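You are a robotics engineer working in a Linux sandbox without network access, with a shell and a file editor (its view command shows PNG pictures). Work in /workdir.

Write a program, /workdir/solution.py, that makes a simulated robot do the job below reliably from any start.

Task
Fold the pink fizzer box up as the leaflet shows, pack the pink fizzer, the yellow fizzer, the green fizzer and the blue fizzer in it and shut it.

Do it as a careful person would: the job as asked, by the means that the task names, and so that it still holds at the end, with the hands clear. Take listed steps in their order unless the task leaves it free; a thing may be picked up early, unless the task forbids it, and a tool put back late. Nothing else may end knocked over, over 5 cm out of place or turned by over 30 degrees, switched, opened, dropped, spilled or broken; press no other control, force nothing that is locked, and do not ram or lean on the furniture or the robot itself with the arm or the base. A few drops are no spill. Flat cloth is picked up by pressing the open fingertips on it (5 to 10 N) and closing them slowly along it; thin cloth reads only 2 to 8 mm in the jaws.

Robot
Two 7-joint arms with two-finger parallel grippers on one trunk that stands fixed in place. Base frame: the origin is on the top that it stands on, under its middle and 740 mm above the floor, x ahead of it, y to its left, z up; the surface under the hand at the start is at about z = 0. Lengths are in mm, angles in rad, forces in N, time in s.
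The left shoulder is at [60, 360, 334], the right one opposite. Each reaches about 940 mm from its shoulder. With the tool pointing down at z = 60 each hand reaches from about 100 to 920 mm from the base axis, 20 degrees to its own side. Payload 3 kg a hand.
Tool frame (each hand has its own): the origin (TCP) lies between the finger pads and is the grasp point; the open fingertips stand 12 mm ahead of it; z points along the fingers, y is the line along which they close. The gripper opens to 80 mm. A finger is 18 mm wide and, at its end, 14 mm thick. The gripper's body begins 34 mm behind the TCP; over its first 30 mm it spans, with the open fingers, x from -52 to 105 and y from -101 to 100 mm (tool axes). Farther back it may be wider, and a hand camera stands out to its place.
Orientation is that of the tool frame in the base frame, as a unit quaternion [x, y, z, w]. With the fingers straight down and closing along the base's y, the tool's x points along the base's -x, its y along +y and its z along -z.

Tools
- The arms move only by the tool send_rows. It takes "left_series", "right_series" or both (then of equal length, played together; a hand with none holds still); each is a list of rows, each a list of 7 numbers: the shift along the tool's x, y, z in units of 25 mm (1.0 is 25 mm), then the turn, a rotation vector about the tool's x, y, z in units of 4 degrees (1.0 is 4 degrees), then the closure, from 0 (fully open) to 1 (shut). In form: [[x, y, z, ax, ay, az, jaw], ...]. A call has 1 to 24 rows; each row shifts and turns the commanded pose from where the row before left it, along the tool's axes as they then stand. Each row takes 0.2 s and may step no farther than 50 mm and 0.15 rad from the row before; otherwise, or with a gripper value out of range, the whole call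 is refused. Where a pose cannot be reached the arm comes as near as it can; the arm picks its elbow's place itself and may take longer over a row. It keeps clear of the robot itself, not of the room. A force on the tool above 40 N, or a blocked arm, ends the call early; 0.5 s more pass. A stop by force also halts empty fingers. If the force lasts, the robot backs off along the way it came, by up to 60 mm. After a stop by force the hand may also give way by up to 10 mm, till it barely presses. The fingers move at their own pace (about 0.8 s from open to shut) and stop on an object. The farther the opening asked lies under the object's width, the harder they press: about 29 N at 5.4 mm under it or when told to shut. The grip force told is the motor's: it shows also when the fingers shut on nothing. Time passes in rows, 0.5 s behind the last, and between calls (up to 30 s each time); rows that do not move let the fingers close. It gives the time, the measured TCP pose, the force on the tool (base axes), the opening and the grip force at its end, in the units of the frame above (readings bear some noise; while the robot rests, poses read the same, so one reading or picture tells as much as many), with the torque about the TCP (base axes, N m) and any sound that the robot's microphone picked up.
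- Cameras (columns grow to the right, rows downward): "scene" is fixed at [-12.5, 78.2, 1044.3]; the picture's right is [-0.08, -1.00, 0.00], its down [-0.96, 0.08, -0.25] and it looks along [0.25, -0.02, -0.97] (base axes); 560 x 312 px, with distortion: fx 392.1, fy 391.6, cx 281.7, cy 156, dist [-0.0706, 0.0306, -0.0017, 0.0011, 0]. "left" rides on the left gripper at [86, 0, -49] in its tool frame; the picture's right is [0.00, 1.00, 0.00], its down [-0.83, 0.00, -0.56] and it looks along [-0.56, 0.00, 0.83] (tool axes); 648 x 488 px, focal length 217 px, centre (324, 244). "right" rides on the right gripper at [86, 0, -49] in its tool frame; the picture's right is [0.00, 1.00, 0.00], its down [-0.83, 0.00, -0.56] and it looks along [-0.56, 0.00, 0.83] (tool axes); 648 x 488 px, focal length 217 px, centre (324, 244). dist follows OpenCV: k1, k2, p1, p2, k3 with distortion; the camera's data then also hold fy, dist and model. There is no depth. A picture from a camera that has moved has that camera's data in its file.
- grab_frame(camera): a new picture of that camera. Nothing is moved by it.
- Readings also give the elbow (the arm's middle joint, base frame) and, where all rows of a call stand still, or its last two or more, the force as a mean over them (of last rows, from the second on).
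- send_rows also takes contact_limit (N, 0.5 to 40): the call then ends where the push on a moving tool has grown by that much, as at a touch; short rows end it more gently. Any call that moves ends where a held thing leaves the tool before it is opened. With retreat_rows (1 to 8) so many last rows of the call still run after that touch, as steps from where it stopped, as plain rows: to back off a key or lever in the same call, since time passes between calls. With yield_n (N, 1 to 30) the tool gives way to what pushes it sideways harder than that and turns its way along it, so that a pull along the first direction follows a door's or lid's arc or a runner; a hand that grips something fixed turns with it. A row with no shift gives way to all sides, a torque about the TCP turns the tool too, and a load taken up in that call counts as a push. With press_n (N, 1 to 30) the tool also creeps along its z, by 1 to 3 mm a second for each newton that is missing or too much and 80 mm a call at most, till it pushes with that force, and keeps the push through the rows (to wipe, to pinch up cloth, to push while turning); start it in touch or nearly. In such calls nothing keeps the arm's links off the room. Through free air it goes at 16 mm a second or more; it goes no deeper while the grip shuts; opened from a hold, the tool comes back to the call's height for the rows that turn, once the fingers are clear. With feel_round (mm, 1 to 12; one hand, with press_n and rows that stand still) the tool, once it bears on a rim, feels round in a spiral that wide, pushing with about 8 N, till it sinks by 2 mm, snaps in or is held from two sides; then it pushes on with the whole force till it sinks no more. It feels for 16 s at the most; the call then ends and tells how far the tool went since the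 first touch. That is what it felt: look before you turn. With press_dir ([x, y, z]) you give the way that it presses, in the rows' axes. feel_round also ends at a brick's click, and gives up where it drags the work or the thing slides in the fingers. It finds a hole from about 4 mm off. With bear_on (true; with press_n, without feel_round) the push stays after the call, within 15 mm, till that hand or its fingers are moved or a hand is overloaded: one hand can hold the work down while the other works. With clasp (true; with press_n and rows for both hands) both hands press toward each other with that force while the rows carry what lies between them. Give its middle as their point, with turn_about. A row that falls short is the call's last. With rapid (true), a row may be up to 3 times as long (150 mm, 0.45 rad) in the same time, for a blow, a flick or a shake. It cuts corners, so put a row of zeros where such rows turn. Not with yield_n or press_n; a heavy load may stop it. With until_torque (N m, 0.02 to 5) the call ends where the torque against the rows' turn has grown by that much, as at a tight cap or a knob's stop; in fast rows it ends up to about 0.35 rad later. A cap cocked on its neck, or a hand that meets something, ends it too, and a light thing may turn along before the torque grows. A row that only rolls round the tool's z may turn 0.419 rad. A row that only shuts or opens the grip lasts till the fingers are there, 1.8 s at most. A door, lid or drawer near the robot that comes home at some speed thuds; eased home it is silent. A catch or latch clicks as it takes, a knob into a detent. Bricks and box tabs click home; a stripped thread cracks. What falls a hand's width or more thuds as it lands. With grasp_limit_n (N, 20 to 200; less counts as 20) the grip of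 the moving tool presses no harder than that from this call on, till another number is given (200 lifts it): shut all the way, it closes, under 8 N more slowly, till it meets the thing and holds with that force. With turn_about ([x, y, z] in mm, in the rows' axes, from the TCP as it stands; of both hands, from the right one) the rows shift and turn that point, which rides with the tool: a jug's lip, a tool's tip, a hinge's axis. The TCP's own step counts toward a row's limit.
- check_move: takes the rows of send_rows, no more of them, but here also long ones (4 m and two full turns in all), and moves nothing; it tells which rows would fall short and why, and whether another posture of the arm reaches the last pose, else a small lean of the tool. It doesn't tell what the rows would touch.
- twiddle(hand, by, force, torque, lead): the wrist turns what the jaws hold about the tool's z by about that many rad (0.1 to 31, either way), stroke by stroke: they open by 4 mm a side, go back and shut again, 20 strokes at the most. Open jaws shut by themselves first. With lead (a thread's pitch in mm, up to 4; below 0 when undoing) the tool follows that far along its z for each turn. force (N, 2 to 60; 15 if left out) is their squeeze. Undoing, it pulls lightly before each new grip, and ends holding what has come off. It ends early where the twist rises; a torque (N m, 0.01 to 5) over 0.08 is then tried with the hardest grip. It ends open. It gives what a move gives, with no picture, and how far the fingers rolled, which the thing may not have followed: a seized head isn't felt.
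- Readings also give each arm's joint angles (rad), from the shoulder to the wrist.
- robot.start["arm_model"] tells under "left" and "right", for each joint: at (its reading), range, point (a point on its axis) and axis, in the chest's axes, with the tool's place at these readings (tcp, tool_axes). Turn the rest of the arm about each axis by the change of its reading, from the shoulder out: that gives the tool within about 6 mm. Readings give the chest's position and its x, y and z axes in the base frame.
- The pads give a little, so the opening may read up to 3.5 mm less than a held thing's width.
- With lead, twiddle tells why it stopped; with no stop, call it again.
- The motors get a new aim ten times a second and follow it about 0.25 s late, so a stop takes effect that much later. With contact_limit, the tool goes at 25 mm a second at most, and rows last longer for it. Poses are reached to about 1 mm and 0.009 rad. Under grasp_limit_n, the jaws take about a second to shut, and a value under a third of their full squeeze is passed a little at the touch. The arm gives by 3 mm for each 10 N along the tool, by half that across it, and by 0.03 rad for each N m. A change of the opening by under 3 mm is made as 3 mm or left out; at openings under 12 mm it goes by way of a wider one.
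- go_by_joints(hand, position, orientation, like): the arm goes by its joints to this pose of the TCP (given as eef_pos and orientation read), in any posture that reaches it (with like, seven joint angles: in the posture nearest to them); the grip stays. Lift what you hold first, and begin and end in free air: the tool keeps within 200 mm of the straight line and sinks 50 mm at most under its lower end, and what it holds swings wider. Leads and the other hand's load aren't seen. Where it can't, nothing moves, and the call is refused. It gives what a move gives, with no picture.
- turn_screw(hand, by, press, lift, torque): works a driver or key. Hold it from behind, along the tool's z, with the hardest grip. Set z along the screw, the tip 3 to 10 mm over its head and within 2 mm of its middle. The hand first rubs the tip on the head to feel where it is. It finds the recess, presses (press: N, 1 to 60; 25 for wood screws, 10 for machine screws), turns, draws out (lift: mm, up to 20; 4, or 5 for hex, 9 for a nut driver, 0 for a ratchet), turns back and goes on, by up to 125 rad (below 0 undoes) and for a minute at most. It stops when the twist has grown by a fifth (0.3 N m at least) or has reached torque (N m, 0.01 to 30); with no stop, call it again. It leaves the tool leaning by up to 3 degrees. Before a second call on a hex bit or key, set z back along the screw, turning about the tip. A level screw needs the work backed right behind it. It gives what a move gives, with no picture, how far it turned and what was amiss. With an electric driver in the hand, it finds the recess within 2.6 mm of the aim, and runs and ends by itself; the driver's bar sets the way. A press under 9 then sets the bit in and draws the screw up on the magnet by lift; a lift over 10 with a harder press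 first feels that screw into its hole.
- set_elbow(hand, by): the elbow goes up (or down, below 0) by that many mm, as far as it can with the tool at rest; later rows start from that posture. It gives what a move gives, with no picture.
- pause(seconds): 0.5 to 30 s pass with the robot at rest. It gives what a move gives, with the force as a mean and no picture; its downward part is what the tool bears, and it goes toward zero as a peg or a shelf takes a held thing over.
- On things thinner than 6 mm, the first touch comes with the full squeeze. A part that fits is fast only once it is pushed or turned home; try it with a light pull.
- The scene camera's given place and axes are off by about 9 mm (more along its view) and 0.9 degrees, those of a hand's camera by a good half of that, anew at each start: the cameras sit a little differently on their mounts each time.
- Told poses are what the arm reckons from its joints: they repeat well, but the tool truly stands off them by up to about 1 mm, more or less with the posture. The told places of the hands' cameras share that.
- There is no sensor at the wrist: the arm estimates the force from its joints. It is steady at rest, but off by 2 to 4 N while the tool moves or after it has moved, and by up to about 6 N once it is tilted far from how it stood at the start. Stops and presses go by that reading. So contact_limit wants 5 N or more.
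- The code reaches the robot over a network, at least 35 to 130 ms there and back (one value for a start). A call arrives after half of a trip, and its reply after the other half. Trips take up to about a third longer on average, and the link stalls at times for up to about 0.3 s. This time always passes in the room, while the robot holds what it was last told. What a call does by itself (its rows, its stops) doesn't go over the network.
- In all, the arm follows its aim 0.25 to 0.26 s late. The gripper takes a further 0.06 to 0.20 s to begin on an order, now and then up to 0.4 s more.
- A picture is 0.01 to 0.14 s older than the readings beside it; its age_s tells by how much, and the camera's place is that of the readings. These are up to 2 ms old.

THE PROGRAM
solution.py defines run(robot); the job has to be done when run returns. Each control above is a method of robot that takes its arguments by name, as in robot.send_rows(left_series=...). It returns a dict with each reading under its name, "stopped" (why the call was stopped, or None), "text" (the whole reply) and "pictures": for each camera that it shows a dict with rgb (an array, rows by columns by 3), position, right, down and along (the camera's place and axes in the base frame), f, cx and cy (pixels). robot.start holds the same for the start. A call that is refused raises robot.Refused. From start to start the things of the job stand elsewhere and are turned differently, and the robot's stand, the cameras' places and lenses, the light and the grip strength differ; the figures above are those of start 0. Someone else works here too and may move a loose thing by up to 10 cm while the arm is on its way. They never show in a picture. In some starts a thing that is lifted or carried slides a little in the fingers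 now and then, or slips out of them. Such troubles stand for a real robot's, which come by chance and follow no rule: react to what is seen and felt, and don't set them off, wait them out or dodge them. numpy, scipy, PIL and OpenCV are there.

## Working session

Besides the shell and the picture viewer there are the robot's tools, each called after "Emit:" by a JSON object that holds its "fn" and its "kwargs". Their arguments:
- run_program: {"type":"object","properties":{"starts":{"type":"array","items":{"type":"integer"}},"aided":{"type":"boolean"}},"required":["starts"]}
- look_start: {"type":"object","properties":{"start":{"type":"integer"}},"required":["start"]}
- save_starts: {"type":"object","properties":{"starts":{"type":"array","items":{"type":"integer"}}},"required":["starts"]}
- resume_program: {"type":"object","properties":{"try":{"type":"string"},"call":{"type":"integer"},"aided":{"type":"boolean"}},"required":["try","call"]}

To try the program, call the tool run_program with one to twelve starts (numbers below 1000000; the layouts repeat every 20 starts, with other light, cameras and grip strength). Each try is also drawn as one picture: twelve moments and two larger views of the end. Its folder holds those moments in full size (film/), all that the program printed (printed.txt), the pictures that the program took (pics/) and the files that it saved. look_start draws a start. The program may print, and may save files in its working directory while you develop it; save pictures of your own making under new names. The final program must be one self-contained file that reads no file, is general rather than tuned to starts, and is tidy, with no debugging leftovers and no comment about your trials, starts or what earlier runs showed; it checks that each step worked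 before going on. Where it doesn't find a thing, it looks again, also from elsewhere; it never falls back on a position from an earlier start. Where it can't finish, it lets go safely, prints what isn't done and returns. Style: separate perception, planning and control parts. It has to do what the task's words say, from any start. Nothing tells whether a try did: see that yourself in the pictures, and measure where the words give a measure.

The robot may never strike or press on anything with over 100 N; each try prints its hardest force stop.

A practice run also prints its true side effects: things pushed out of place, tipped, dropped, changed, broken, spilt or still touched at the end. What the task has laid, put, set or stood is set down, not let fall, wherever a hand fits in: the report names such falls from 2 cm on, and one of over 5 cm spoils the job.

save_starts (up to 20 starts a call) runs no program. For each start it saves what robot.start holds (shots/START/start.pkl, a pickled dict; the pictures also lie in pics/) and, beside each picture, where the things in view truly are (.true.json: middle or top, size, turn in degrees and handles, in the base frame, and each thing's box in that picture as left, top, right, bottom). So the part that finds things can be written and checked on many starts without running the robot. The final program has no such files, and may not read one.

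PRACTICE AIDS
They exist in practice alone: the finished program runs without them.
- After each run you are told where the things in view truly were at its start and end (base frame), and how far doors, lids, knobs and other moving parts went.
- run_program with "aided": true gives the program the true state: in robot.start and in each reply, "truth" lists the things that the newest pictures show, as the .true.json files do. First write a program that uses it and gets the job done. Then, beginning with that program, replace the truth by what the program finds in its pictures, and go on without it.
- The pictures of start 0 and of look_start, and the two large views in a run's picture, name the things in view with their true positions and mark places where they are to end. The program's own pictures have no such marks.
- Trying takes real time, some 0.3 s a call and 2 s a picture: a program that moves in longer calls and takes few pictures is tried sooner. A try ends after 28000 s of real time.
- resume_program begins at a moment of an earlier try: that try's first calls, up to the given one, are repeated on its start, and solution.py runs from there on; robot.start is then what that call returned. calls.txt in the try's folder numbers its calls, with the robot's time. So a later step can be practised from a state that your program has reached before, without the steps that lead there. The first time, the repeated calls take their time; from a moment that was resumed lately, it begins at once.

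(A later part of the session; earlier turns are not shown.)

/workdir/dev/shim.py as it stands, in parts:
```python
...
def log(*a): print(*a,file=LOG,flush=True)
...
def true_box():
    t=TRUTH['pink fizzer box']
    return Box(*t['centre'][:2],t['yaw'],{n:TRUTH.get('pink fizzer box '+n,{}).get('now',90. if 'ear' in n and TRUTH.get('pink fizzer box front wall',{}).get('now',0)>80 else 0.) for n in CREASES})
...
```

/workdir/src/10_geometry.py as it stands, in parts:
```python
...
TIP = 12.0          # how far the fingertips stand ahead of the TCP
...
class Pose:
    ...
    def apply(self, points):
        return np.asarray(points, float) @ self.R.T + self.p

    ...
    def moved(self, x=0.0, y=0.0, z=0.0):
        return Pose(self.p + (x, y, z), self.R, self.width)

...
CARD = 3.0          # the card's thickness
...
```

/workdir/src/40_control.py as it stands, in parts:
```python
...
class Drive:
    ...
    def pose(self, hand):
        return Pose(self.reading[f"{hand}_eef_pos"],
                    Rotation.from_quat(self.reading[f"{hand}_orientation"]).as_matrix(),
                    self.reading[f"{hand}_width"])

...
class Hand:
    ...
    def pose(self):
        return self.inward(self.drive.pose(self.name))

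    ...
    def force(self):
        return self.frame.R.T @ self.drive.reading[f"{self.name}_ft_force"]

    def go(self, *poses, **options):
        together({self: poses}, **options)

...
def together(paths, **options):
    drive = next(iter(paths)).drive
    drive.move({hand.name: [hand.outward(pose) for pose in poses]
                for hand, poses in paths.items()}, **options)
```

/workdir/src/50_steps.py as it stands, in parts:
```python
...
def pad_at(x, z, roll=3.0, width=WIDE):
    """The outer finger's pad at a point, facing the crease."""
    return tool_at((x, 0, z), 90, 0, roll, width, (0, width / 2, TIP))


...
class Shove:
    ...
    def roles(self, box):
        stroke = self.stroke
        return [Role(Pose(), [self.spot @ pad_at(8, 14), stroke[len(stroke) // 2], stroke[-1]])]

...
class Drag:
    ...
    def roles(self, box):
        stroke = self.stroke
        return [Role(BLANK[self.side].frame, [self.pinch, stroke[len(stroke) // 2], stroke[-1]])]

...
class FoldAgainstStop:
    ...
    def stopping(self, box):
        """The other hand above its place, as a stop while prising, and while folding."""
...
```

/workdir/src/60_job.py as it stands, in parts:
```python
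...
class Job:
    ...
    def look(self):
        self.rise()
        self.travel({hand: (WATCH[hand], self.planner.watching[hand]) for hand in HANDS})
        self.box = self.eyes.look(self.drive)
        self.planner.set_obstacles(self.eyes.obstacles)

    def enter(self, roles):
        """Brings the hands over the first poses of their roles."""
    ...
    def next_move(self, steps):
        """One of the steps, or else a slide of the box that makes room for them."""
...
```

```bash
cd /workdir; sh dev/lgs
```

```text
#### runs/083_start13
look t=6 n=4 box=327,-59,2/171/0
== folding the right side up 0.1s 
   cast lc rc
  push -28 1.3 l[25.4  0.2  0.9] w59 F[27 -2  7] box=342,-63,2/171/0
  up l[ 8.5 -0.1 23.7] w55 F[ 0  0 -1] Rs=12 box=330,-62,2/172/0
  prised l[44.2 -0.4 34.3] w56 F[-1  0 -3] r[84.4 -0.4  2.5] w50 F[-1  1 -2] box=328,-62,2/172/0
  fold l[-29.3   0.2  23.4] w40 F[ 1 -2  8] r[86.8 -0.8  1.2] w49 F[6 1 1] Rs=140 RFe=-7 RBe=-7 box=332,-63,2/172/0
look t=63 n=29 Rs=83 RFe=-1 RBe=-1 box=333,-62,2/171/0
== dragging the box to where the arms have room 5.4s [-72.7  72.7 -24.2]
   cast lc
  dragged l[-70.   61.9  15.8] w3 F[ 1  2 -1] Rs=90 box=394,-145,2/147/0
look t=87 n=44 Rs=83
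== folding the left side up 0.1s 
   cast rc la
  push -28 -0.5 r[28.6 -0.2  1.2] w59 F[28 -1  3] Rs=93 box=384,-140,2/147/0
  up r[ 9.5 -0.1 21.9] w55 F[-1 -1  0] Rs=87 Ls=10 box=393,-146,2/146/0
  prised r[45.1 -0.1 34.2] w55 F[ 0  1 -1] l[12.8 -0.3  2.6] w60 F[ 2  1 -3] Rs=85 box=394,-147,2/146/0
  fold r[-27.1   0.9  23. ] w40 F[ 0 -1 10] l[13.1  0.6  2.1] w60 F[4 1 2] Rs=88 Ls=141 LFe=-10 LBe=-10 box=391,-145,2/147/0
look t=146 n=69 Rs=82 Ls=84 LFe=-1 LBe=-1 box=390,-144,2/148/0
== turning the left back ear in 0.1s 
   cast rd la+
  ear r[-56.5  55.3  20.4] w0 F[-9 22  5] l[33.7 -2.1  2.8] w80 F[14  4 22] Ls=92 LBe=92 box=400,-119,2/148/1
look t=178 n=84 Ls=84 LBe=53 box=396,-124,2/148/0
== turning the left back ear in 0.2s 
   cast rd la+
  ear r[-55.2  48.8  20. ] w0 F[ 2 -1  0] l[27.4 -0.7  3.1] w80 F[ 1  7 22] Ls=78 LBe=155 box=397,-125,2/148/0
look t=210 n=99 LBe=92 box=396,-125,2/148/0
== dragging the box to where the arms have room 3.0s [ 0.  76.4 25.5]
   cast la
  dragged l[  2.8 -63.3  15.5] w3 F[0 0 0] Ls=90 box=356,-189,2/173/0
look t=233 n=114 Ls=84
== turning the right front ear in 0.0s 
   cast la rd-
   HALT n=121 stopped in row 22 (right hand): the force on the tool passed its limit at 40 N (the readin
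   TROUBLE stopped in row 22 (right hand): the forc
look t=262 n=128 RFe=41 box=381,-232,2/169/0
== turning the right front ear in 0.0s 
   cast lb rd-
  ear l[ 52.6 -53.3  19.9] w0 F[0 0 0] r[81.9  0.2  3.3] w80 F[-1 -9 24] Rs=78 RFe=146
look t=299 n=143 Rs=76 RFe=86
== turning the left front ear in 0.1s 
   cast lb rd-
  ear l[-52.3 -53.2  19.8] w0 F[ 1 -1 -1] r[81.9  0.3  3.5] w80 F[-1 -7 24] Ls=78 LFe=148
look t=337 n=158 Ls=76 LFe=88
== dragging the box to where the arms have room 3.0s [ 18. -36.  12.]
   cast rc
  dragged r[-15.1  28.9  15.9] w3 F[-2  2  0] Ls=90 box=371,-192,2/-179/0
look t=356 n=172 Ls=84 box=371,-193,2/-179/0
== turning the right back ear in 0.1s 
   cast lb ra-
  ear l[60.1 48.4 19.6] w0 F[ 0 -1  1] r[81.7  0.   4.1] w80 F[ 3 -5 22] RBe=160
look t=392 n=187 RBe=95
== raising the front wall 0.0s 
   cast la rc
  pinched r[  0.3 -44.7  16.2] w3 F[-1  0 -1] Ls=90 box=372,-193,2/-179/0
  under l[ 94.6 -52.1   3.7] w10 F[ 8  2 -2] r[  0.4 -47.3  40.6] w3 F[ 1 -7 -1] Ls=82 box=373,-195,15/-179/8
  lowered l[ 87.7 -51.9  17.5] w10 F[5 1 0] r[  0.5 -46.2  16.3] w3 F[ 0 -6  0] fw=13 wt=10 iw=9 Ls=90 box=373,-194,2/-179/0
  raised l[ 31.9 -51.9  71.9] w10 F[ 3 -1 -2] r[  0.2 -44.8  16.3] w3 F[-1 -2  2] fw=68 wt=7 iw=6 box=372,-193,2/-179/0
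look t=422 n=206 fw=31 wt=1 iw=1 Ls=84
== rolling the front wall over 0.1s 
   cast la rc
  tipped l[-3.8  0.3 35.9] w45 F[-1  0  4] r[  0.1 -44.8  16.6] w3 F[-1  0 -1] fw=90 wt=86 iw=11 Rs=90 RFe=102 Ls=90 LFe=90 box=372,-194,2/-179/0
   HALT n=219 stopped in row 2 (left hand): the held thing left the tool; the commanded pose is now the 
   HALT n=220 stopped in row 3 (left hand): the held thing left the tool; the commanded pose is now the 
  tucked l[-5.   0.  15.9] w13 F[-1 -1  4] wt=72 iw=99 Rs=88 RFe=91 box=373,-193,1/-179/0
  pressed l[-6.9  0.3 47.4] w0 F[ 4  5 16] wt=70 iw=108 box=373,-194,2/-179/0
look t=471 n=236 Ls=88 box=373,-193,2/-179/0
== folding the lid flap up 0.0s 
   cast rc la
  push -22 0.2 r[21.2  2.2  1.5] w50 F[26  1  1] box=373,-182,2/-179/0
  up r[ 8.1  0.6 19.3] w47 F[-1  0 -1] fw=56 wt=54 iw=61 fl=10 RFe=84 LFe=86 box=374,-214,2/-179/0
  prised r[37.   0.2 31. ] w47 F[ 0 -1 -2] l[12.9  0.8  2.8] w60 F[ 1  1 -2] fw=54 Rs=85 box=374,-215,2/-179/0
  fold r[-25.   -0.1  10.3] w40 F[ 1 -1  1] l[12.1 -0.3  1.9] w60 F[1 1 1] wt=52 fl=8 Ls=84 box=374,-210,2/-179/0
look t=526 n=260 fw=52 Rs=83
== folding the lid flap up 0.1s 
   cast rc la
  fold r[-24.5   0.2  10.2] w40 F[ 1 -1  1] l[12.1  0.1  2.3] w60 F[2 1 4] fw=55 iw=59 RFe=86 box=375,-226,2/-179/0
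look t=565 n=277 fw=52
== folding the lid flap up 0.0s 
   cast rc la
  fold r[-24.5   0.3  10.3] w40 F[ 1 -2  0] l[12.4 -0.4  2. ] w60 F[2 1 2] fw=55 box=376,-242,2/-179/0
look t=605 n=294 fw=52
== folding the lid flap up 0.1s 
   cast rc la
  fold r[-25.    0.6  10. ] w40 F[-1  0  1] l[12.9  0.3  2. ] w60 F[1 0 2] fw=54 box=376,-258,2/-179/0
look t=644 n=311 fw=52
== folding the lid flap up 0.0s 
   cast rc la
  fold r[-24.8   0.9  10.2] w40 F[ 1 -3  0] l[12.3  0.3  1.9] w60 F[2 1 2] fw=55 fl=6 box=377,-274,2/-179/0
look t=683 n=328 fw=52
#### runs/083_start7
look t=5 n=4 box=337,-164,2/172/0
== folding the left side up 0.1s 
   cast rc lc
  push -24 -1.7 r[28.7  0.2  1.3] w59 F[28 -1  0] box=325,-163,2/173/0
  up r[11.7 -0.2 21.2] w56 F[0 2 0] box=333,-165,2/172/0
  prised r[44.6 -0.3 35.3] w56 F[-1  2 -2] l[84.7 -0.1  2.8] w50 F[-2  1  0] box=336,-166,2/172/0
  fold r[-29.    0.   20.7] w40 F[1 0 0] l[85.9 -0.3  1.2] w50 F[1 0 3] box=333,-166,2/172/0
look t=62 n=30 box=334,-166,2/172/0
== folding the left side up 0.1s 
   cast rc lc
  push -26 -1.1 r[28.1  0.1  1.5] w59 F[27  1  1] box=322,-165,2/172/0
  up r[10.6 -0.3 22. ] w56 F[ 0  1 -1] box=331,-167,2/171/0
  prised r[44.8 -0.6 34.3] w56 F[-1  2  0] l[84.1  0.1  2.9] w50 F[-1 -1  0] box=333,-168,2/171/0
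  fold r[-29.1  -0.1  20.5] w40 F[0 1 0] l[85.2  0.1  1.2] w50 F[1 0 3] box=331,-167,2/171/0
look t=118 n=56
== folding the left side up 0.1s 
   cast rc lc
  push -27 -1.7 r[28.5  0.1  1.1] w59 F[29  0  1] box=319,-166,2/172/0
  up r[ 9.8  0.2 20.9] w55 F[1 0 0] box=328,-168,2/171/0
  prised r[45.4  0.1 34. ] w55 F[-1  0 -2] l[83.9 -0.4  3.1] w50 F[-1  1  0] box=330,-168,2/170/0
  fold r[-28.4  -0.1  20.2] w40 F[2 0 1] l[84.6  0.7  1.2] w50 F[ 0 -1  5] box=329,-168,2/171/0
look t=176 n=82
== folding the left side up 0.1s 
   cast rc lc
  push -26 -1.5 r[28.2  0.2  1.3] w59 F[26  1  1] box=317,-167,2/171/0
  up r[10.6  0.4 21.2] w56 F[-1  0 -3] box=326,-170,2/170/0
  prised r[44.7 -0.  34.9] w56 F[ 1 -1  0] l[84.7 -0.2  2.9] w50 F[-1 -1  0] box=328,-171,2/170/0
  fold r[-29.    0.4  21.1] w40 F[1 2 1] l[84.4  0.   1.1] w50 F[ 0 -1  4] box=327,-170,2/170/0
look t=233 n=108
```

```bash
cd /workdir && for d in runs/0[4-7]*; do grep -h -E "^ *(push|up|prised|lift|top)" $d/log.txt 2>/dev/null | cut -c1-105 | sed "s/^ */${d:5:3} /" | head -6; done | tail -60
```

```text
048 push r[33.6  0.2  1.4] w80 F[15  0  5] box=336,-60,2/171/0
048 push r[30.5 -0.1  1.1] w80 F[21  2  4] box=339,-60,2/172/0
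048 push r[29.5 -0.2  1.1] w80 F[23  0  3] box=340,-60,2/172/0
048 top r[ 3.3 -0.  34.5] w80 F[ 2 -2 -3] Rs=10 box=330,-61,2/173/0
049 push r[41.4 -0.2  1.5] w27 F[ 5 -1  2] l[-108.    -0.3    5.3] w80 F[-3  7 27]
049 push r[41.5 -0.1  1.9] w27 F[9 1 0] l[-108.1    0.3    5.4] w80 F[-2  7 27]
049 push r[40.7 -0.8  1.7] w27 F[9 0 0] l[-108.5   -0.2    5.4] w80 F[-2  7 27]
049 push l[42.  -0.2  1.4] w27 F[8 0 1] r[-109.2   -0.2    5.3] w80 F[ 6  4 33] box=326,-60,2/171/0
049 push l[41.1 -0.5  1.2] w27 F[10  0  1] r[-109.7   -0.5    5.3] w80 F[ 6  4 30] box=327,-59,1/171/0
050 push l[28.7 -0.3  0.6] w73 F[24  1  6] box=339,-63,2/171/0
050 up l[26.9 -1.3  6.7] w73 F[20  0 -2] box=341,-63,5/170/1
050 up l[25.6 -0.8 14.4] w73 F[23  2  0] Ls=1 box=342,-63,8/170/3
050 up l[23.7 -0.8 21.9] w74 F[25  0  1] Ls=3 box=343,-63,12/170/5
050 up l[20.6 -1.2 28.2] w74 F[29  1  0] Ls=5 box=346,-64,14/170/7
050 push l[30.4  0.4  0.5] w72 F[23  0  9] box=340,-65,2/172/0
052 push l[30.9  0.3  0.5] w80 F[20 -1  6] r[80.9 -0.2  0.7] w28 F[15  0  0] box=322,-168,2/171/0
052 up8 l[29.5  0.3  7.6] w80 F[19  0  4] Rs=10 box=323,-168,2/171/0
052 up18 l[28.5 -0.3 12.5] w80 F[19  1  2] Rs=15 box=323,-167,2/171/0
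053 push l[29.4  0.7  0.4] w80 F[24 -1  6] box=323,-168,2/171/0
053 up11 l[28.  -0.3  8.2] w80 F[21  2 -1] Rs=8 box=324,-167,2/170/0
053 up24 l[27.5  0.3 16.3] w80 F[23  0  0] Ls=1 box=324,-168,6/171/2
053 up36 l[25.4  0.5 22.6] w80 F[23  0 -1] bw=1 Rs=14 Ls=3 box=325,-168,6/171/3
053 up48 l[12.2 -0.8 29.4] w80 F[ 1  1 -3] bw=0 Rs=9 Ls=0 box=315,-167,2/171/0
054 push -29 0.8 l[27.   0.9  0.5] w80 F[27  0  3] box=325,-169,2/171/0
054 up10 l[25.5  0.5  7.3] w80 F[28  0  1] Rs=9 box=326,-169,2/170/0
054 up23 l[22.6  0.7 18.4] w80 F[27 -1  6] Rs=24
054 up36 l[14.5  0.8 30.8] w80 F[19 -1 11] Rs=44
055 push -28 1.2 l[27.8  0.9  0.5] w80 F[27 -1  4] box=325,-169,2/170/0
055 up9 l[25.7  0.2  6.8] w80 F[27  0  1] Rs=8 box=326,-169,2/170/0
055 up20 l[23.4  0.8 16. ] w80 F[26 -2  3] Rs=21
055 up32 l[18.   0.7 26.5] w80 F[22 -1  9] Rs=37
055 prised l[44.4 -0.4 36.3] w80 F[ 1  0 -2] Rs=13 box=315,-169,2/171/0
056 push -22 -0.1 r[31.2 -1.5  1.1] w80 F[26  0  3] Rs=80 Ls=1 box=312,-169,3/170/1
056 up r[22.  -1.9 26.6] w80 F[17 -3  8] Rs=82 Ls=38 box=311,-169,3/170/1
062 up l[  7.4 -52.1  30.2] w9 F[ 8  2 -2] r[  0.4 -47.2  15.7] w3 F[ 0 -5  0] fw=91 wt=20 iw=1 RFe=94 LFe=
065 up l[-3.9  0.2 57.7] w30 F[ 0  1 -2]
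068 up l[-8.2  0.1 58.9] w0 F[ 0  0 -2] wt=86
071 push -30 -0.2 l[17.4  1.6  0.1] w75 F[26  0  3] box=329,-25,2/176/0
071 up l[10.2  1.2 21.3] w75 F[23 -2  7] Rw=37 box=330,-25,2/176/0
071 prised l[37.8  0.2 30.9] w72 F[-1  0 -1] Rw=15 box=323,-23,2/175/0
072 push -62 0.9 l[-10.2   1.6   0.6] w74 F[16  0  5] RBe=72 Rw=92 box=331,-24,2/176/0
072 up l[-15.9   1.5   2.1] w75 F[23  1  2] Rw=97 Lw=2 box=337,-24,2/176/1
072 prised l[44.1  0.2  7.5] w72 F[ 0  0 -3] Rw=78 box=328,-22,2/175/0
074 push -62 39.4 r[-8.   0.3 86.6] w72 F[ 9  0 -1]
074 up r[-8.   0.3 86.6] w72 F[ 9  0 -1]
074 prised r[59.4  0.2 88.2] w72 F[1 0 0]
074 push -62 38.5 r[-8.6  0.2 86.1] w72 F[8 0 0]
074 up r[-8.6  0.2 86.1] w72 F[8 0 0]
074 prised r[60.   0.2 88.1] w72 F[-1  0 -1]
076 push -29 -2.0 r[16.4  0.1  1.6] w75 F[27 -1  1] Rw=93 Lw=2 box=309,-23,3/175/1
076 up r[ 7.8  0.1 23.7] w74 F[18 -1  9] Lw=43
076 push -21 2.0 r[22.7  1.6  1.4] w75 F[26  0  3] box=369,-14,2/-177/0
076 up r[14.2  1.3 24. ] w74 F[18  0 10] fl=42 box=369,-13,2/-177/0
076 prised r[37.4 -0.1 32.6] w72 F[-3  1 -1] fl=17 box=369,-22,2/-177/0
076 pushed r[  2.5  -0.  140.1] w80 F[ 0 -3 -1] l[-8.8 -1.  51.4] w80 F[ 2  4 22] fw=89 bw=7 lid=85 fl=85
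078 push -29 -1.4 r[16.1  0.4  1.8] w75 F[27 -2  1] Rw=93 Lw=3 box=310,-22,3/175/1
078 up r[ 7.7  0.5 25. ] w74 F[16 -3  9] Lw=46
079 push -27 -0.2 r[17.7  0.6  1.5] w74 F[27 -2  4] Rw=92 Lw=2 box=311,-22,3/175/1
079 up r[ 6.5  0.4 18. ] w72 F[18  6 14] Rw=81 Lw=17 box=316,-21,2/176/0
079 prised r[29.6  9.9 12. ] w72 F[-3  1 -1] l[20.6  7.1  7.4] w60 F[-1  0 -2] Rw=78 Lw=10 box=323,-11,2/17
```

```bash
cd /workdir && cat > dev/f2.py <<'E'
def run(robot):
    job=Job(robot); job.look()
    F=FoldAgainstStop; s=job.next_move([F('right side','left side',148,78),F('left side','right side',148,78)])
    w,stop=job.enter(s.roles(job.box)); above,firm,_=s.stopping(job.box); L=s.length
    together({w:[pad_at(L+12,14)],stop:[above]},step=20)
    stop.go(firm.moved(x=12,z=1.5),firm.moved(z=1),firm.moved(z=-1.5),step=3)
    def show(W):
        p=w.pose.apply((0,W/2,TIP)); roll=np.degrees(np.arcsin(-w.pose.R[2,1]))
        return '(x%.1f z%.1f r%.1f F%d,%d a%.1f)'%(p[0],p[2],roll,w.force[0],w.force[2],true_box().folds[s.name])
    for W,clr,reach in ((80,1.5,-22),(80,1.5,-14),(80,0,-22),(80,0,-14),(56,0,-16),(80,0,-9),(80,0,-27)):
        def pr(rise,x,z):
            return pad_at(np.sqrt(L*L-rise*rise)+x,z+rise,max(-8,-np.degrees((rise-CARD-clr)/(W+14*(rise>CARD+clr)))),W)
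        w.go(pr(0,8,4),pr(0,8,4),pr(0,7,-1.5),step=3); o=[show(W)]
        level=w.pose.apply((0,W/2,TIP))[2]
        w.go(pr(0,reach,level-2),step=1.5); o.append(show(W))
        for rise in (2,4,6,8,10):
            w.go(pr(rise,reach,level-1)); o.append(show(W))
        log(W,clr,reach,*o)
        stop.go(firm.moved(z=.5),step=2); w.go(pr(10,8,4),step=4); stop.go(firm.moved(z=-1.5),step=2)
E
sh dev/mk f2
```

```text
(no output)
```

Emit:
{"fn": "run_program", "kwargs": {"starts": [7], "aided": true}}

```text
start 7: the program ran to its end; ended at 109 s after 79 calls; force stops 0; side effects: fizzer box is still touched; picture: runs/084_start7/film.png
truly, at the start (base frame, mm): pink fizzer box middle [337.0, -164.0, 2.0], turned 172.0 degrees; pink fizzer middle [327.0, 349.0, 13.0], turned -83.0 degrees; pink fizzer box inside top [336.0, -165.0, 3.0], turned 172.0 degrees; yellow fizzer middle [336.0, 273.0, 13.0], turned -83.0 degrees; green fizzer middle [402.0, 358.0, 13.0], turned -83.0 degrees; blue fizzer middle [411.0, 282.0, 13.0], turned -83.0 degrees; fizzer box leaflet middle [572.0, 154.0, 133.0], turned -90.0 degrees; pink fizzer box left front ear middle [452.0, -81.0, 2.0], turned to -0.0 degrees (shut 90.0, open 0.0); fizzer tray middle [369.0, 315.0, 6.0], turned -83.0 degrees; pink fizzer box left side middle [439.0, -178.0, 2.0], turned to 0.0 degrees (shut 90.0, open 0.0); pink fizzer box wall top middle [353.0, -44.0, 2.0], turned to -0.0 degrees (shut 90.0, open 0.0); pink fizzer box inner wall middle [356.0, -20.0, 2.0], turned to 0.0 degrees (shut 90.0, open 0.0); pink fizzer box front wall middle [350.0, -69.0, 2.0], turned to -0.0 degrees (shut 90.0, open 0.0); pink fizzer box left back ear middle [426.0, -272.0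, 2.0], turned to 0.0 degrees (shut 90.0, open 0.0); pink fizzer box back wall middle [324.0, -259.0, 2.0], turned to -0.0 degrees (shut 90.0, open 0.0); pink fizzer box right front ear middle [248.0, -53.0, 2.0], turned to -0.0 degrees (shut 90.0, open 0.0)
truly, at the end (base frame, mm): pink fizzer box middle [337.0, -170.0, 2.0], turned 170.0 degrees; pink fizzer middle [327.0, 349.0, 13.0], turned -83.0 degrees; pink fizzer box inside top [337.0, -171.0, 3.0], turned 170.0 degrees; yellow fizzer middle [336.0, 273.0, 13.0], turned -83.0 degrees; green fizzer middle [402.0, 358.0, 13.0], turned -83.0 degrees; blue fizzer middle [411.0, 282.0, 13.0], turned -83.0 degrees; pink fizzer box left side middle [439.0, -188.0, 2.0], turned to 1.4 degrees (shut 90.0, open 0.0); pink fizzer box right side middle [236.0, -151.0, 2.0], turned to 0.0 degrees (shut 90.0, open 0.0); pink fizzer box left front ear middle [456.0, -92.0, 2.0], turned to 0.1 degrees (shut 90.0, open 0.0); pink fizzer box left back ear middle [422.0, -281.0, 2.0], turned to 0.1 degrees (shut 90.0, open 0.0); pink fizzer box right back ear middle [219.0, -245.0, 2.0], turned to 0.1 degrees (shut 90.0, open 0.0); pink fizzer box right front ear middle [253.0, -55.0, 2.0], turned to 0.0 degrees (shut 90.0, open 0.0); pink fizzer box front wall middle [354.0, -75.0, 2.0], turned to 0.0 degrees (shut 90.0, open 0.0); pink fizzer box back wall middle [320.0, -264.0, 2.0], turned to 0.0 degrees (shut 90.0, open 0.0); pink fizzer box wall top middle [359.0, -51.0, 2.0], turned to -0.0 degrees (shut 90.0, open 0.0); pink fizzer box inner wall middle [363.0, -27.0, 2.0], turned to -0.0 degrees (shut 90.0, open 0.0)
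truly, parts that move: pink fizzer box left front ear turns from 90 (shut) to 0 (open) degrees: -0 at the start, -0 to 0.1 on the way, 0.1 at the end; pink fizzer box left side turns from 90 (shut) to 0 (open) degrees: 0 at the start, 0 to 15.1 on the way, 1.4 at the end; pink fizzer box wall top turns from 90 (shut) to 0 (open) degrees: -0 at the start, -0 to -0 on the way, -0 at the end; pink fizzer box inner wall turns from 90 (shut) to 0 (open) degrees: 0 at the start, 0 to 0 on the way, -0 at the end; pink fizzer box front wall turns from 90 (shut) to 0 (open) degrees: -0 at the start, -0 to -0 on the way, 0 at the end; pink fizzer box left back ear turns from 90 (shut) to 0 (open) degrees: 0 at the start, 0 to 0.1 on the way, 0.1 at the end; pink fizzer box back wall turns from 90 (shut) to 0 (open) degrees: -0 at the start, -0.1 to 0.4 on the way, 0 at the end; pink fizzer box right front ear turns from 90 (shut) to 0 (open) degrees: -0 at the start, -0 to -0 on the way, 0 at the end
```

```bash
cd /workdir; cut -c1-260 $(ls -d runs/* | tail -1)/log.txt
```

```text
look t=5 n=4 box=337,-164,2/172/0
80 1.5 -22 (x50.6 z1.0 r2.9 F-1,6 a0.0) (x31.2 z1.1 r2.1 F23,0 a-0.0) (x31.0 z4.8 r0.7 F24,0 a0.4) (x31.0 z7.0 r-0.8 F23,0 a3.2) (x30.4 z8.9 r-1.8 F25,0 a5.8) (x30.4 z10.5 r-3.1 F23,0 a7.6) (x29.8 z13.1 r-4.4 F22,0 a10.1)
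80 1.5 -14 (x52.4 z0.7 r2.6 F0,6 a0.1) (x36.0 z0.7 r2.4 F16,0 a0.0) (x35.8 z2.6 r1.2 F15,-1 a0.3) (x35.6 z4.7 r-0.3 F15,0 a3.1) (x35.4 z6.5 r-1.3 F14,0 a4.9) (x35.0 z8.7 r-2.6 F14,-2 a7.2) (x34.8 z10.8 r-3.5 F15,-2 a8.3)
80 0 -22 (x52.2 z0.5 r1.8 F0,10 a0.2) (x32.2 z1.2 r1.4 F25,6 a0.7) (x31.9 z2.8 r0.1 F22,3 a3.4) (x31.6 z5.4 r-1.4 F22,1 a6.7) (x31.2 z7.0 r-2.6 F22,1 a9.0) (x30.9 z8.9 r-3.8 F23,2 a11.5) (x30.4 z11.0 r-5.0 F24,2 a14.1)
80 0 -14 (x52.8 z0.4 r1.8 F0,8 a0.0) (x37.6 z0.6 r1.7 F14,7 a0.0) (x36.4 z2.6 r0.3 F14,4 a2.7) (x36.6 z4.3 r-1.0 F14,4 a5.3) (x35.8 z6.1 r-2.1 F15,3 a7.5) (x33.6 z7.7 r-2.9 F7,5 a0.2) (x32.5 z9.4 r-4.2 F5,4 a0.2)
56 0 -16 (x52.9 z0.7 r2.5 F-2,11 a0.2) (x36.7 z0.9 r2.3 F15,6 a0.1) (x35.8 z2.1 r0.7 F12,2 a2.3) (x35.0 z4.3 r-1.3 F12,4 a5.2) (x34.9 z6.1 r-2.8 F11,2 a7.5) (x34.7 z7.6 r-4.2 F12,1 a9.8) (x34.0 z9.7 r-5.9 F13,2 a12.5)
80 0 -9 (x54.3 z0.5 r1.6 F-2,10 a0.1) (x40.6 z0.7 r1.7 F7,12 a0.0) (x40.1 z1.8 r0.7 F10,8 a1.6) (x39.8 z3.6 r-0.4 F9,7 a3.9) (x38.8 z5.5 r-1.6 F6,6 a1.0) (x38.2 z7.4 r-2.9 F4,6 a1.0) (x38.0 z9.3 r-4.3 F5,6 a1.0)
80 0 -27 (x54.0 z0.5 r1.7 F-1,11 a1.0) (x29.7 z1.5 r1.2 F30,10 a2.0) (x29.4 z3.3 r-0.2 F29,7 a4.6) (x28.8 z5.2 r-1.6 F28,7 a7.4) (x28.7 z6.4 r-2.3 F27,4 a9.1) (x28.2 z9.1 r-4.0 F28,4 a12.7) (x27.7 z11.0 r-5.3 F28,5 a15.1)
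```

```bash
cd /workdir && python3 - <<'E'
s=open('dev/f2.py').read()
a=s.index("    for W,clr,reach in")
s=s[:a]+'''    for W,clr,reach,dz,n in ((55.5,1,-26,-2.5,2),(55.5,1,-26,-2.5,5),(55.5,0,-26,-1,2),(55.5,0,-22,-1,2),(80,1,-26,-2.5,2),(80,0,-26,-1,2),(55.5,1,-21,-1.5,2),(55.5,-1,-22,-1,2),(47,0,-22,-1,2)):
        def pr(rise,x,z):
            return pad_at(np.sqrt(L*L-rise*rise)+x,z+rise,max(-6,-np.degrees((rise-CARD-clr)/(W+14*(rise>CARD+clr)))),W)
        w.go(pr(0,8,4),pr(0,8,4),pr(0,7,-1.5),step=3); o=[show(W)]
        level=w.pose.apply((0,W/2,TIP))[2]
        w.go(pr(0,reach,level+dz-1.5),step=1.5); o.append(show(W))
        for part in np.array_split(np.array([2,4,6,8,10]),n):
            w.go(*[pr(rise,reach,level+dz) for rise in part]); o.append(show(W))
        log(W,clr,reach,*o)
        stop.go(firm.moved(z=.5),step=2); w.go(pr(10,8,4),step=4); stop.go(firm.moved(z=-1.5),step=2)
'''
open('dev/f2.py','w').write(s)
E
sh dev/mk f2
```

```text
(no output)
```

Emit:
{"fn": "run_program", "kwargs": {"starts": [7], "aided": true}}

```text
start 7: the program ran to its end; ended at 134 s after 75 calls; force stops 0; side effects: none; picture: runs/085_start7/film.png
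truly, at the start (base frame, mm): pink fizzer box middle [337.0, -164.0, 2.0], turned 172.0 degrees; pink fizzer middle [327.0, 349.0, 13.0], turned -83.0 degrees; pink fizzer box inside top [336.0, -165.0, 3.0], turned 172.0 degrees; yellow fizzer middle [336.0, 273.0, 13.0], turned -83.0 degrees; green fizzer middle [402.0, 358.0, 13.0], turned -83.0 degrees; blue fizzer middle [411.0, 282.0, 13.0], turned -83.0 degrees; fizzer box leaflet middle [572.0, 154.0, 133.0], turned -90.0 degrees; pink fizzer box left front ear middle [452.0, -81.0, 2.0], turned to -0.0 degrees (shut 90.0, open 0.0); fizzer tray middle [369.0, 315.0, 6.0], turned -83.0 degrees; pink fizzer box left side middle [439.0, -178.0, 2.0], turned to 0.0 degrees (shut 90.0, open 0.0); pink fizzer box wall top middle [353.0, -44.0, 2.0], turned to -0.0 degrees (shut 90.0, open 0.0); pink fizzer box inner wall middle [356.0, -20.0, 2.0], turned to 0.0 degrees (shut 90.0, open 0.0); pink fizzer box front wall middle [350.0, -69.0, 2.0], turned to -0.0 degrees (shut 90.0, open 0.0); pink fizzer box left back ear middle [426.0, -272.0, 2.0], turned to 0.0 degrees (shut 90.0, open 0.0); pink fizzer box back wall middle [324.0, -259.0, 2.0], turned to -0.0 degrees (shut 90.0, open 0.0); pink fizzer box right front ear middle [248.0, -53.0, 2.0], turned to -0.0 degrees (shut 90.0, open 0.0)
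truly, at the end (base frame, mm): pink fizzer box middle [337.0, -176.0, 2.0], turned 169.0 degrees; pink fizzer middle [327.0, 349.0, 13.0], turned -83.0 degrees; pink fizzer box inside top [336.0, -178.0, 3.0], turned 169.0 degrees; yellow fizzer middle [336.0, 273.0, 13.0], turned -83.0 degrees; green fizzer middle [402.0, 358.0, 13.0], turned -83.0 degrees; blue fizzer middle [411.0, 282.0, 13.0], turned -83.0 degrees; pink fizzer box left side middle [438.0, -197.0, 2.0], turned to 0.1 degrees (shut 90.0, open 0.0); pink fizzer box right side middle [236.0, -156.0, 2.0], turned to -0.0 degrees (shut 90.0, open 0.0); pink fizzer box left front ear middle [457.0, -101.0, 2.0], turned to 0.2 degrees (shut 90.0, open 0.0); pink fizzer box right front ear middle [255.0, -60.0, 2.0], turned to 0.1 degrees (shut 90.0, open 0.0); pink fizzer box left back ear middle [419.0, -290.0, 2.0], turned to 0.2 degrees (shut 90.0, open 0.0); pink fizzer box right back ear middle [217.0, -249.0, 2.0], turned to 0.1 degrees (shut 90.0, open 0.0); pink fizzer box front wall middle [356.0, -83.0, 2.0], turned to 0.0 degrees (shut 90.0, open 0.0); pink fizzer box wall top middle [361.0, -58.0, 2.0], turned to -0.0 degrees (shut 90.0, open 0.0); pink fizzer box back wall middle [318.0, -270.0, 2.0], turned to 0.0 degrees (shut 90.0, open 0.0); pink fizzer box inner wall middle [366.0, -34.0, 2.0], turned to -0.0 degrees (shut 90.0, open 0.0)
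truly, parts that move: pink fizzer box left front ear turns from 90 (shut) to 0 (open) degrees: -0 at the start, -0 to 0.2 on the way, 0.2 at the end; pink fizzer box left side turns from 90 (shut) to 0 (open) degrees: 0 at the start, -0.3 to 14.9 on the way, 0.1 at the end; pink fizzer box wall top turns from 90 (shut) to 0 (open) degrees: -0 at the start, -0 to -0 on the way, -0 at the end; pink fizzer box inner wall turns from 90 (shut) to 0 (open) degrees: 0 at the start, 0 to 0 on the way, -0 at the end; pink fizzer box front wall turns from 90 (shut) to 0 (open) degrees: -0 at the start, -0 to -0 on the way, 0 at the end; pink fizzer box left back ear turns from 90 (shut) to 0 (open) degrees: 0 at the start, 0 to 0.2 on the way, 0.2 at the end; pink fizzer box back wall turns from 90 (shut) to 0 (open) degrees: -0 at the start, -0.1 to -0 on the way, 0 at the end; pink fizzer box right front ear turns from 90 (shut) to 0 (open) degrees: -0 at the start, -0 to 0.1 on the way, 0.1 at the end
```

```bash
cd /workdir; cut -c1-260 $(ls -d runs/* | tail -1)/log.txt
```

```text
look t=5 n=4 box=337,-164,2/172/0
55.5 1 -26 (x50.8 z1.0 r3.7 F0,3 a0.0) (x29.1 z0.9 r2.9 F27,1 a-0.1) (x27.5 z7.4 r-2.8 F28,0 a9.0) (x16.1 z9.0 r-5.0 F0,2 a0.7)
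55.5 1 -26 (x51.0 z0.9 r3.8 F-1,7 a0.7) (x28.8 z0.9 r2.5 F27,2 a0.2) (x28.4 z3.8 r0.8 F26,-1 a1.9) (x27.7 z5.2 r-1.3 F26,-1 a6.1) (x27.1 z7.2 r-2.9 F27,-1 a8.2) (x27.1 z9.3 r-4.4 F23,-1 a11.2) (x26.4 z11.2 r-6.2 F25,0 a14.9)
55.5 0 -26 (x51.3 z0.6 r2.6 F-2,8 a-0.2) (x28.9 z1.2 r1.8 F25,4 a0.7) (x27.9 z8.0 r-3.7 F24,0 a9.5) (x17.8 z9.6 r-5.5 F3,2 a0.5)
55.5 0 -22 (x51.8 z0.5 r2.4 F-1,7 a0.5) (x32.1 z0.8 r2.3 F22,2 a0.5) (x30.5 z7.4 r-3.4 F23,-1 a9.4) (x29.7 z10.9 r-6.5 F18,1 a14.6)
80 1 -26 (x53.3 z0.6 r2.5 F0,7 a-0.0) (x31.3 z0.7 r1.7 F28,5 a0.1) (x29.4 z6.4 r-2.2 F27,4 a8.1) (x28.3 z10.7 r-4.7 F26,3 a13.7)
80 0 -26 (x53.9 z0.6 r1.8 F0,12 a0.0) (x31.4 z0.8 r1.4 F27,9 a0.7) (x29.8 z6.4 r-2.3 F24,3 a8.1) (x29.2 z10.7 r-4.9 F25,3 a14.0)
55.5 1 -21 (x54.8 z0.7 r3.4 F-4,12 a0.0) (x33.7 z0.9 r2.9 F20,2 a-0.0) (x31.6 z6.0 r-2.3 F19,0 a7.0) (x30.7 z9.9 r-5.4 F18,-1 a12.1)
55.5 -1 -22 (x54.3 z0.7 r2.1 F0,11 a0.4) (x34.1 z1.2 r1.6 F21,9 a1.1) (x32.3 z6.9 r-3.5 F20,5 a8.9) (x31.6 z10.6 r-6.5 F20,2 a13.8)
47 0 -22 (x55.3 z0.8 r2.9 F0,14 a0.1) (x35.0 z0.8 r2.5 F21,6 a0.0) (x32.9 z6.4 r-3.4 F20,3 a7.7) (x32.1 z9.5 r-6.3 F19,1 a12.1)
```

```bash
cd /workdir && python3 - <<'E'
s=open('dev/f2.py').read()
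a=s.index("    for W,clr,reach,dz,n in")
s=s[:a]+'''    for W,clr,reach,parts in ((80,0,-22,[(2,4,5)]),(80,0,-22,[(2,4,6),(4,2.5)]),(80,0,-22,[(2,4,6,7),(7,)*20,(5,3.5)]),(80,0,-22,[(2,4,6,8,10),(10,)*20,(7,4)]),(55.5,0,-26,[(2,4,6),(8,10),(7,4)]),(55.5,0,-26,[(2,4,6),(8,10),(12,14,16),(18,20,22)])):
        def pr(rise,x,z):
            return pad_at(np.sqrt(L*L-rise*rise)+x,z+rise,max(-6,-np.degrees((rise-CARD-clr)/(W+14*(rise>CARD+clr)))),W)
        w.go(pr(0,8,4),pr(0,8,4),pr(0,7,-1.5),step=3); o=[show(W)]
        level=w.pose.apply((0,W/2,TIP))[2]-1
        w.go(pr(0,reach,level-1.5),step=1.5); o.append(show(W))
        for part in parts:
            w.go(*[pr(rise,reach,level) for rise in part]); o.append(show(W))
        stop.go(firm.moved(z=.5),step=2); w.go(pr(part[-1],8,level+2),step=2); stop.go(firm.moved(z=-1.5),step=2)
        log(W,clr,reach,*o,show(W))
'''
open('dev/f2.py','w').write(s)
E
sh dev/mk f2
```

```text
(no output)
```

Emit:
{"fn": "run_program", "kwargs": {"starts": [7], "aided": true}}

```text
start 7: the program ran to its end; ended at 112 s after 55 calls; force stops 0; side effects: none; picture: runs/086_start7/film.png
truly, at the start (base frame, mm): pink fizzer box middle [337.0, -164.0, 2.0], turned 172.0 degrees; pink fizzer middle [327.0, 349.0, 13.0], turned -83.0 degrees; pink fizzer box inside top [336.0, -165.0, 3.0], turned 172.0 degrees; yellow fizzer middle [336.0, 273.0, 13.0], turned -83.0 degrees; green fizzer middle [402.0, 358.0, 13.0], turned -83.0 degrees; blue fizzer middle [411.0, 282.0, 13.0], turned -83.0 degrees; fizzer box leaflet middle [572.0, 154.0, 133.0], turned -90.0 degrees; pink fizzer box left front ear middle [452.0, -81.0, 2.0], turned to -0.0 degrees (shut 90.0, open 0.0); fizzer tray middle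 [369.0, 315.0, 6.0], turned -83.0 degrees; pink fizzer box left side middle [439.0, -178.0, 2.0], turned to 0.0 degrees (shut 90.0, open 0.0); pink fizzer box wall top middle [353.0, -44.0, 2.0], turned to -0.0 degrees (shut 90.0, open 0.0); pink fizzer box inner wall middle [356.0, -20.0, 2.0], turned to 0.0 degrees (shut 90.0, open 0.0); pink fizzer box front wall middle [350.0, -69.0, 2.0], turned to -0.0 degrees (shut 90.0, open 0.0); pink fizzer box left back ear middle [426.0, -272.0, 2.0], turned to 0.0 degrees (shut 90.0, open 0.0); pink fizzer box back wall middle [324.0, -259.0, 2.0], turned to -0.0 degrees (shut 90.0, open 0.0); pink fizzer box right front ear middle [248.0, -53.0, 2.0], turned to -0.0 degrees (shut 90.0, open 0.0)
truly, at the end (base frame, mm): pink fizzer box middle [336.0, -164.0, 2.0], turned 170.0 degrees; pink fizzer middle [327.0, 349.0, 13.0], turned -83.0 degrees; pink fizzer box inside top [336.0, -166.0, 3.0], turned 170.0 degrees; yellow fizzer middle [336.0, 273.0, 13.0], turned -83.0 degrees; green fizzer middle [402.0, 358.0, 13.0], turned -83.0 degrees; blue fizzer middle [411.0, 282.0, 13.0], turned -83.0 degrees; pink fizzer box left side middle [438.0, -182.0, 2.0], turned to -0.4 degrees (shut 90.0, open 0.0); pink fizzer box right side middle [235.0, -146.0, 2.0], turned to 0.1 degrees (shut 90.0, open 0.0); pink fizzer box left front ear middle [455.0, -86.0, 2.0], turned to 0.2 degrees (shut 90.0, open 0.0); pink fizzer box left back ear middle [421.0, -276.0, 2.0], turned to 0.7 degrees (shut 90.0, open 0.0); pink fizzer box right back ear middle [219.0, -240.0, 2.0], turned to 0.2 degrees (shut 90.0, open 0.0); pink fizzer box right front ear middle [252.0, -50.0, 2.0], turned to 0.0 degrees (shut 90.0, open 0.0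); pink fizzer box front wall middle [353.0, -70.0, 2.0], turned to 0.0 degrees (shut 90.0, open 0.0); pink fizzer box back wall middle [320.0, -258.0, 2.0], turned to -0.0 degrees (shut 90.0, open 0.0); pink fizzer box wall top middle [357.0, -45.0, 2.0], turned to -0.0 degrees (shut 90.0, open 0.0); pink fizzer box inner wall middle [362.0, -21.0, 2.0], turned to -0.0 degrees (shut 90.0, open 0.0)
truly, parts that move: pink fizzer box left front ear turns from 90 (shut) to 0 (open) degrees: -0 at the start, -0 to 0.2 on the way, 0.2 at the end; pink fizzer box left side turns from 90 (shut) to 0 (open) degrees: 0 at the start, -0.5 to 14 on the way, -0.4 at the end; pink fizzer box wall top turns from 90 (shut) to 0 (open) degrees: -0 at the start, -0 to -0 on the way, -0 at the end; pink fizzer box inner wall turns from 90 (shut) to 0 (open) degrees: 0 at the start, 0 to 0 on the way, -0 at the end; pink fizzer box front wall turns from 90 (shut) to 0 (open) degrees: -0 at the start, -0 to 0.1 on the way, 0 at the end; pink fizzer box left back ear turns from 90 (shut) to 0 (open) degrees: 0 at the start, 0 to 0.7 on the way, 0.7 at the end; pink fizzer box back wall turns from 90 (shut) to 0 (open) degrees: -0 at the start, -0 to 0.4 on the way, -0 at the end; pink fizzer box right front ear turns from 90 (shut) to 0 (open) degrees: -0 at the start, -0 to -0 on the way, 0 at the end
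```

```bash
cd /workdir; cut -c1-260 $(ls -d runs/* | tail -1)/log.txt
```

```text
look t=5 n=4 box=337,-164,2/172/0
80 0 -22 (x50.7 z0.7 r1.9 F-1,6 a0.0) (x31.6 z1.3 r1.2 F24,2 a1.1) (x30.6 z7.2 r-2.3 F23,-1 a7.7) (x52.4 z6.5 r-1.2 F-1,0 a1.0)
80 0 -22 (x52.1 z0.7 r1.9 F0,4 a1.0) (x32.3 z1.2 r1.4 F22,1 a1.7) (x31.0 z7.8 r-2.7 F22,0 a10.1) (x31.5 z3.9 r-0.5 F20,0 a5.4) (x53.7 z2.6 r0.4 F-2,0 a1.1)
80 0 -22 (x53.4 z0.4 r1.8 F-2,8 a1.1) (x33.7 z1.0 r1.4 F23,7 a1.5) (x32.2 z7.6 r-2.8 F22,0 a10.2) (x32.2 z7.6 r-2.8 F22,1 a10.2) (x32.2 z4.5 r-1.1 F20,2 a6.6) (x55.2 z3.5 r-0.2 F0,0 a1.2)
80 0 -22 (x55.2 z0.5 r1.8 F-1,11 a1.2) (x34.6 z0.6 r1.7 F22,7 a1.1) (x32.3 z10.1 r-4.7 F17,1 a14.0) (x32.3 z10.1 r-4.6 F17,2 a14.0) (x33.0 z4.5 r-1.0 F15,5 a6.3) (x55.9 z3.4 r-0.2 F-4,5 a0.9)
55.5 0 -26 (x57.2 z2.5 r2.0 F-3,16 a-0.2) (x28.8 z3.1 r1.6 F10,10 a-0.1) (x23.1 z5.9 r-2.5 F2,3 a0.0) (x22.6 z9.8 r-5.6 F2,1 a0.0) (x22.9 z3.9 r-0.6 F1,1 a0.0) (x57.3 z5.2 r-0.8 F0,0 a0.0)
55.5 0 -26 (x57.7 z0.6 r2.4 F-1,12 a0.0) (x33.3 z0.7 r2.2 F22,9 a0.0) (x31.3 z7.0 r-3.3 F18,1 a8.5) (x30.8 z10.7 r-6.3 F19,1 a13.4) (x29.0 z16.0 r-6.9 F22,0 a14.0) (x18.6 z19.4 r-5.9 F0,-1 a-0.5) (x52.6 z20.8 r-6.0 F-1,-1 a-0.4)
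```

```bash
cd /workdir && for r in 064 065 066 067 068; do echo "## $r"; tail -11 runs/${r}_start13/log.txt | cut -c1-140; done; sed -n '/^def run/,/^_run/p' runs/068_start13/solution.py | tail -22 | cut -c1-200
```

```text
## 064
  tuck45 l[-13.2  -0.2  29.7] w28 F[0 0 8] iw=26
   HALT stopped in row 3 (left hand): the held thing left the tool; the commanded pose is now the 
  tuck67 l[-9.2 -0.7 26.7] w21 F[-3  0  1] iw=50 box=389,-209,2/175/0
  tuck90 l[-6.9 -0.7 26.4] w16 F[-5  3 15] wt=94 iw=65 box=389,-209,1/175/0
  shut l[-6.9 -0.7 26.4] w16 F[-5  2 15]
  shut l[-6.9 -0.7 26.4] w16 F[-5  2 15]
  open l[-8.  -0.5 27.5] w31 F[-2  0 -1] fw=87 wt=84 iw=54 box=389,-208,2/175/0
   HALT out of reach
   ! left hand: row 2 (row 2: the arm would meet the other arm; short by 21.0 mm and 0.0 rad)
   ! right hand: row 2 (row 2: the arm would meet the other arm; short by 13.0 mm and 0.0 rad)
look t=474 n=27 fw=51 wt=55 iw=36 Rs=82 RFe=80 Ls=82 LFe=81 box=387,-204,2/175/0
## 065
  w8 l[-4.1  0.3 14.4] w9 F[-1  1  4] wt=72 iw=108 box=388,-209,2/175/0
  w0 l[-4.   0.3 14.4] w9 F[0 1 4]
  down l[-4.1  0.3 14.3] w9 F[ 3  4 17]
  open l[-3.4  0.7 14.4] w30 F[ 0  0 -2] wt=75 iw=104
  up l[-3.9  0.2 57.7] w30 F[ 0  1 -2]
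   HALT out of reach
   ! left hand: row 2 (row 2: the arm would meet the other arm; short by 20.0 mm and 0.0 rad)
   ! right hand: row 2 (row 2: the arm would meet the other arm; short by 13.0 mm and 0.0 rad)
   HALT refused: it found no way there; nothing moved
   ! left hand: row 2 (row 2: the arm would meet the other arm; short by 20.0 mm and 0.0 rad)
   ! right hand: row 2 (row 2: the arm would meet the other arm; short by 13.0 mm and 0.0 rad)
## 066
start l[-2.8  1.3 57.4] w30 F[ 0  0 -2] fw=90 wt=76 iw=103 Rs=88 RFe=90 RBe=72 Ls=90 LFe=90 LBe=74 box=388,-209,2/175/0
   HALT out of reach
   ! left hand: row 18 (row 18: the arm would meet the other arm; short by 0.0 mm and 0.087 rad)
## 067
   HALT out of reach
   ! left hand: row 1 (row 1: the arm would meet the other arm; short by 5.0 mm and 0.0 rad)
    try: _call(s,control,**kw)
         ~~~~~^^^^^^^^^^^^^^^^
  File "solution.py", line 639, in _call
    raise Halted(reason)
<run_path>.Halted: out of reach

## 068
['stopped', 'text', 'time_s', 'stops so far', 'truth', 'pictures'] False
   ! heard: click, click
z-2 l[-8.6 -0.1 45.5] w0 F[-1  3  4] wt=81 iw=98
['stopped', 'text', 'time_s', 'heard', 'stops so far', 'truth', 'pictures'] True
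z-5 l[-9.3 -0.1 45.1] w0 F[ 0  4 10]
['stopped', 'text', 'time_s', 'stops so far', 'truth', 'pictures'] False
z-8 l[-9.3 -0.3 45.3] w0 F[ 0  4 16] wt=84 iw=95
['stopped', 'text', 'time_s', 'stops so far', 'truth', 'pictures'] False
z-10 l[-9.4 -0.3 45. ] w0 F[ 1  5 20]
['stopped', 'text', 'time_s', 'stops so far', 'truth', 'pictures'] False
up l[-8.2  0.1 58.9] w0 F[ 0  0 -2] wt=86
def run(robot):
    job=Job(robot); d=job.drive; d.picture('right'); box=true_box()
    worker=Hand(d,'left',box.frame@BLANK['front wall'].frame@Pose((0,55,0)),Pose())
    d.aims['right']=d.aims['right'].opened(0)
    if worker.pose.R[1,0]<0: worker.manner=manners()[1]
    log(d.postures()['left'].tolist(),d.postures()['right'].tolist()); jq(job); a=d.aims['right'].opened(30); d.move({'right':[a]}); d.move({'right':[a.moved(y=-10,z=50),a.moved(y=-60,z=120)]})
    p=tool_at((-8,0,46),90,width=0)
    worker.go(p.moved(z=14),p.moved(z=14))
    for z in (1,-2,-5,-8,-10):
        with suppress(Halted): worker.go(p.moved(z=z),step=2)
        st('z%d'%z,worker); log([k for k in d.reading if not k.startswith(('left','right','chest'))],'click' in d.reading['text'])
    worker.go(p.moved(z=14)); st('up',worker); d.picture('left'); d.picture('right')
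_run=run
def run(robot):
    try: _run(robot)
    except Exception: log(''.join(traceback.format_exc().splitlines(True)[-5:]))
```

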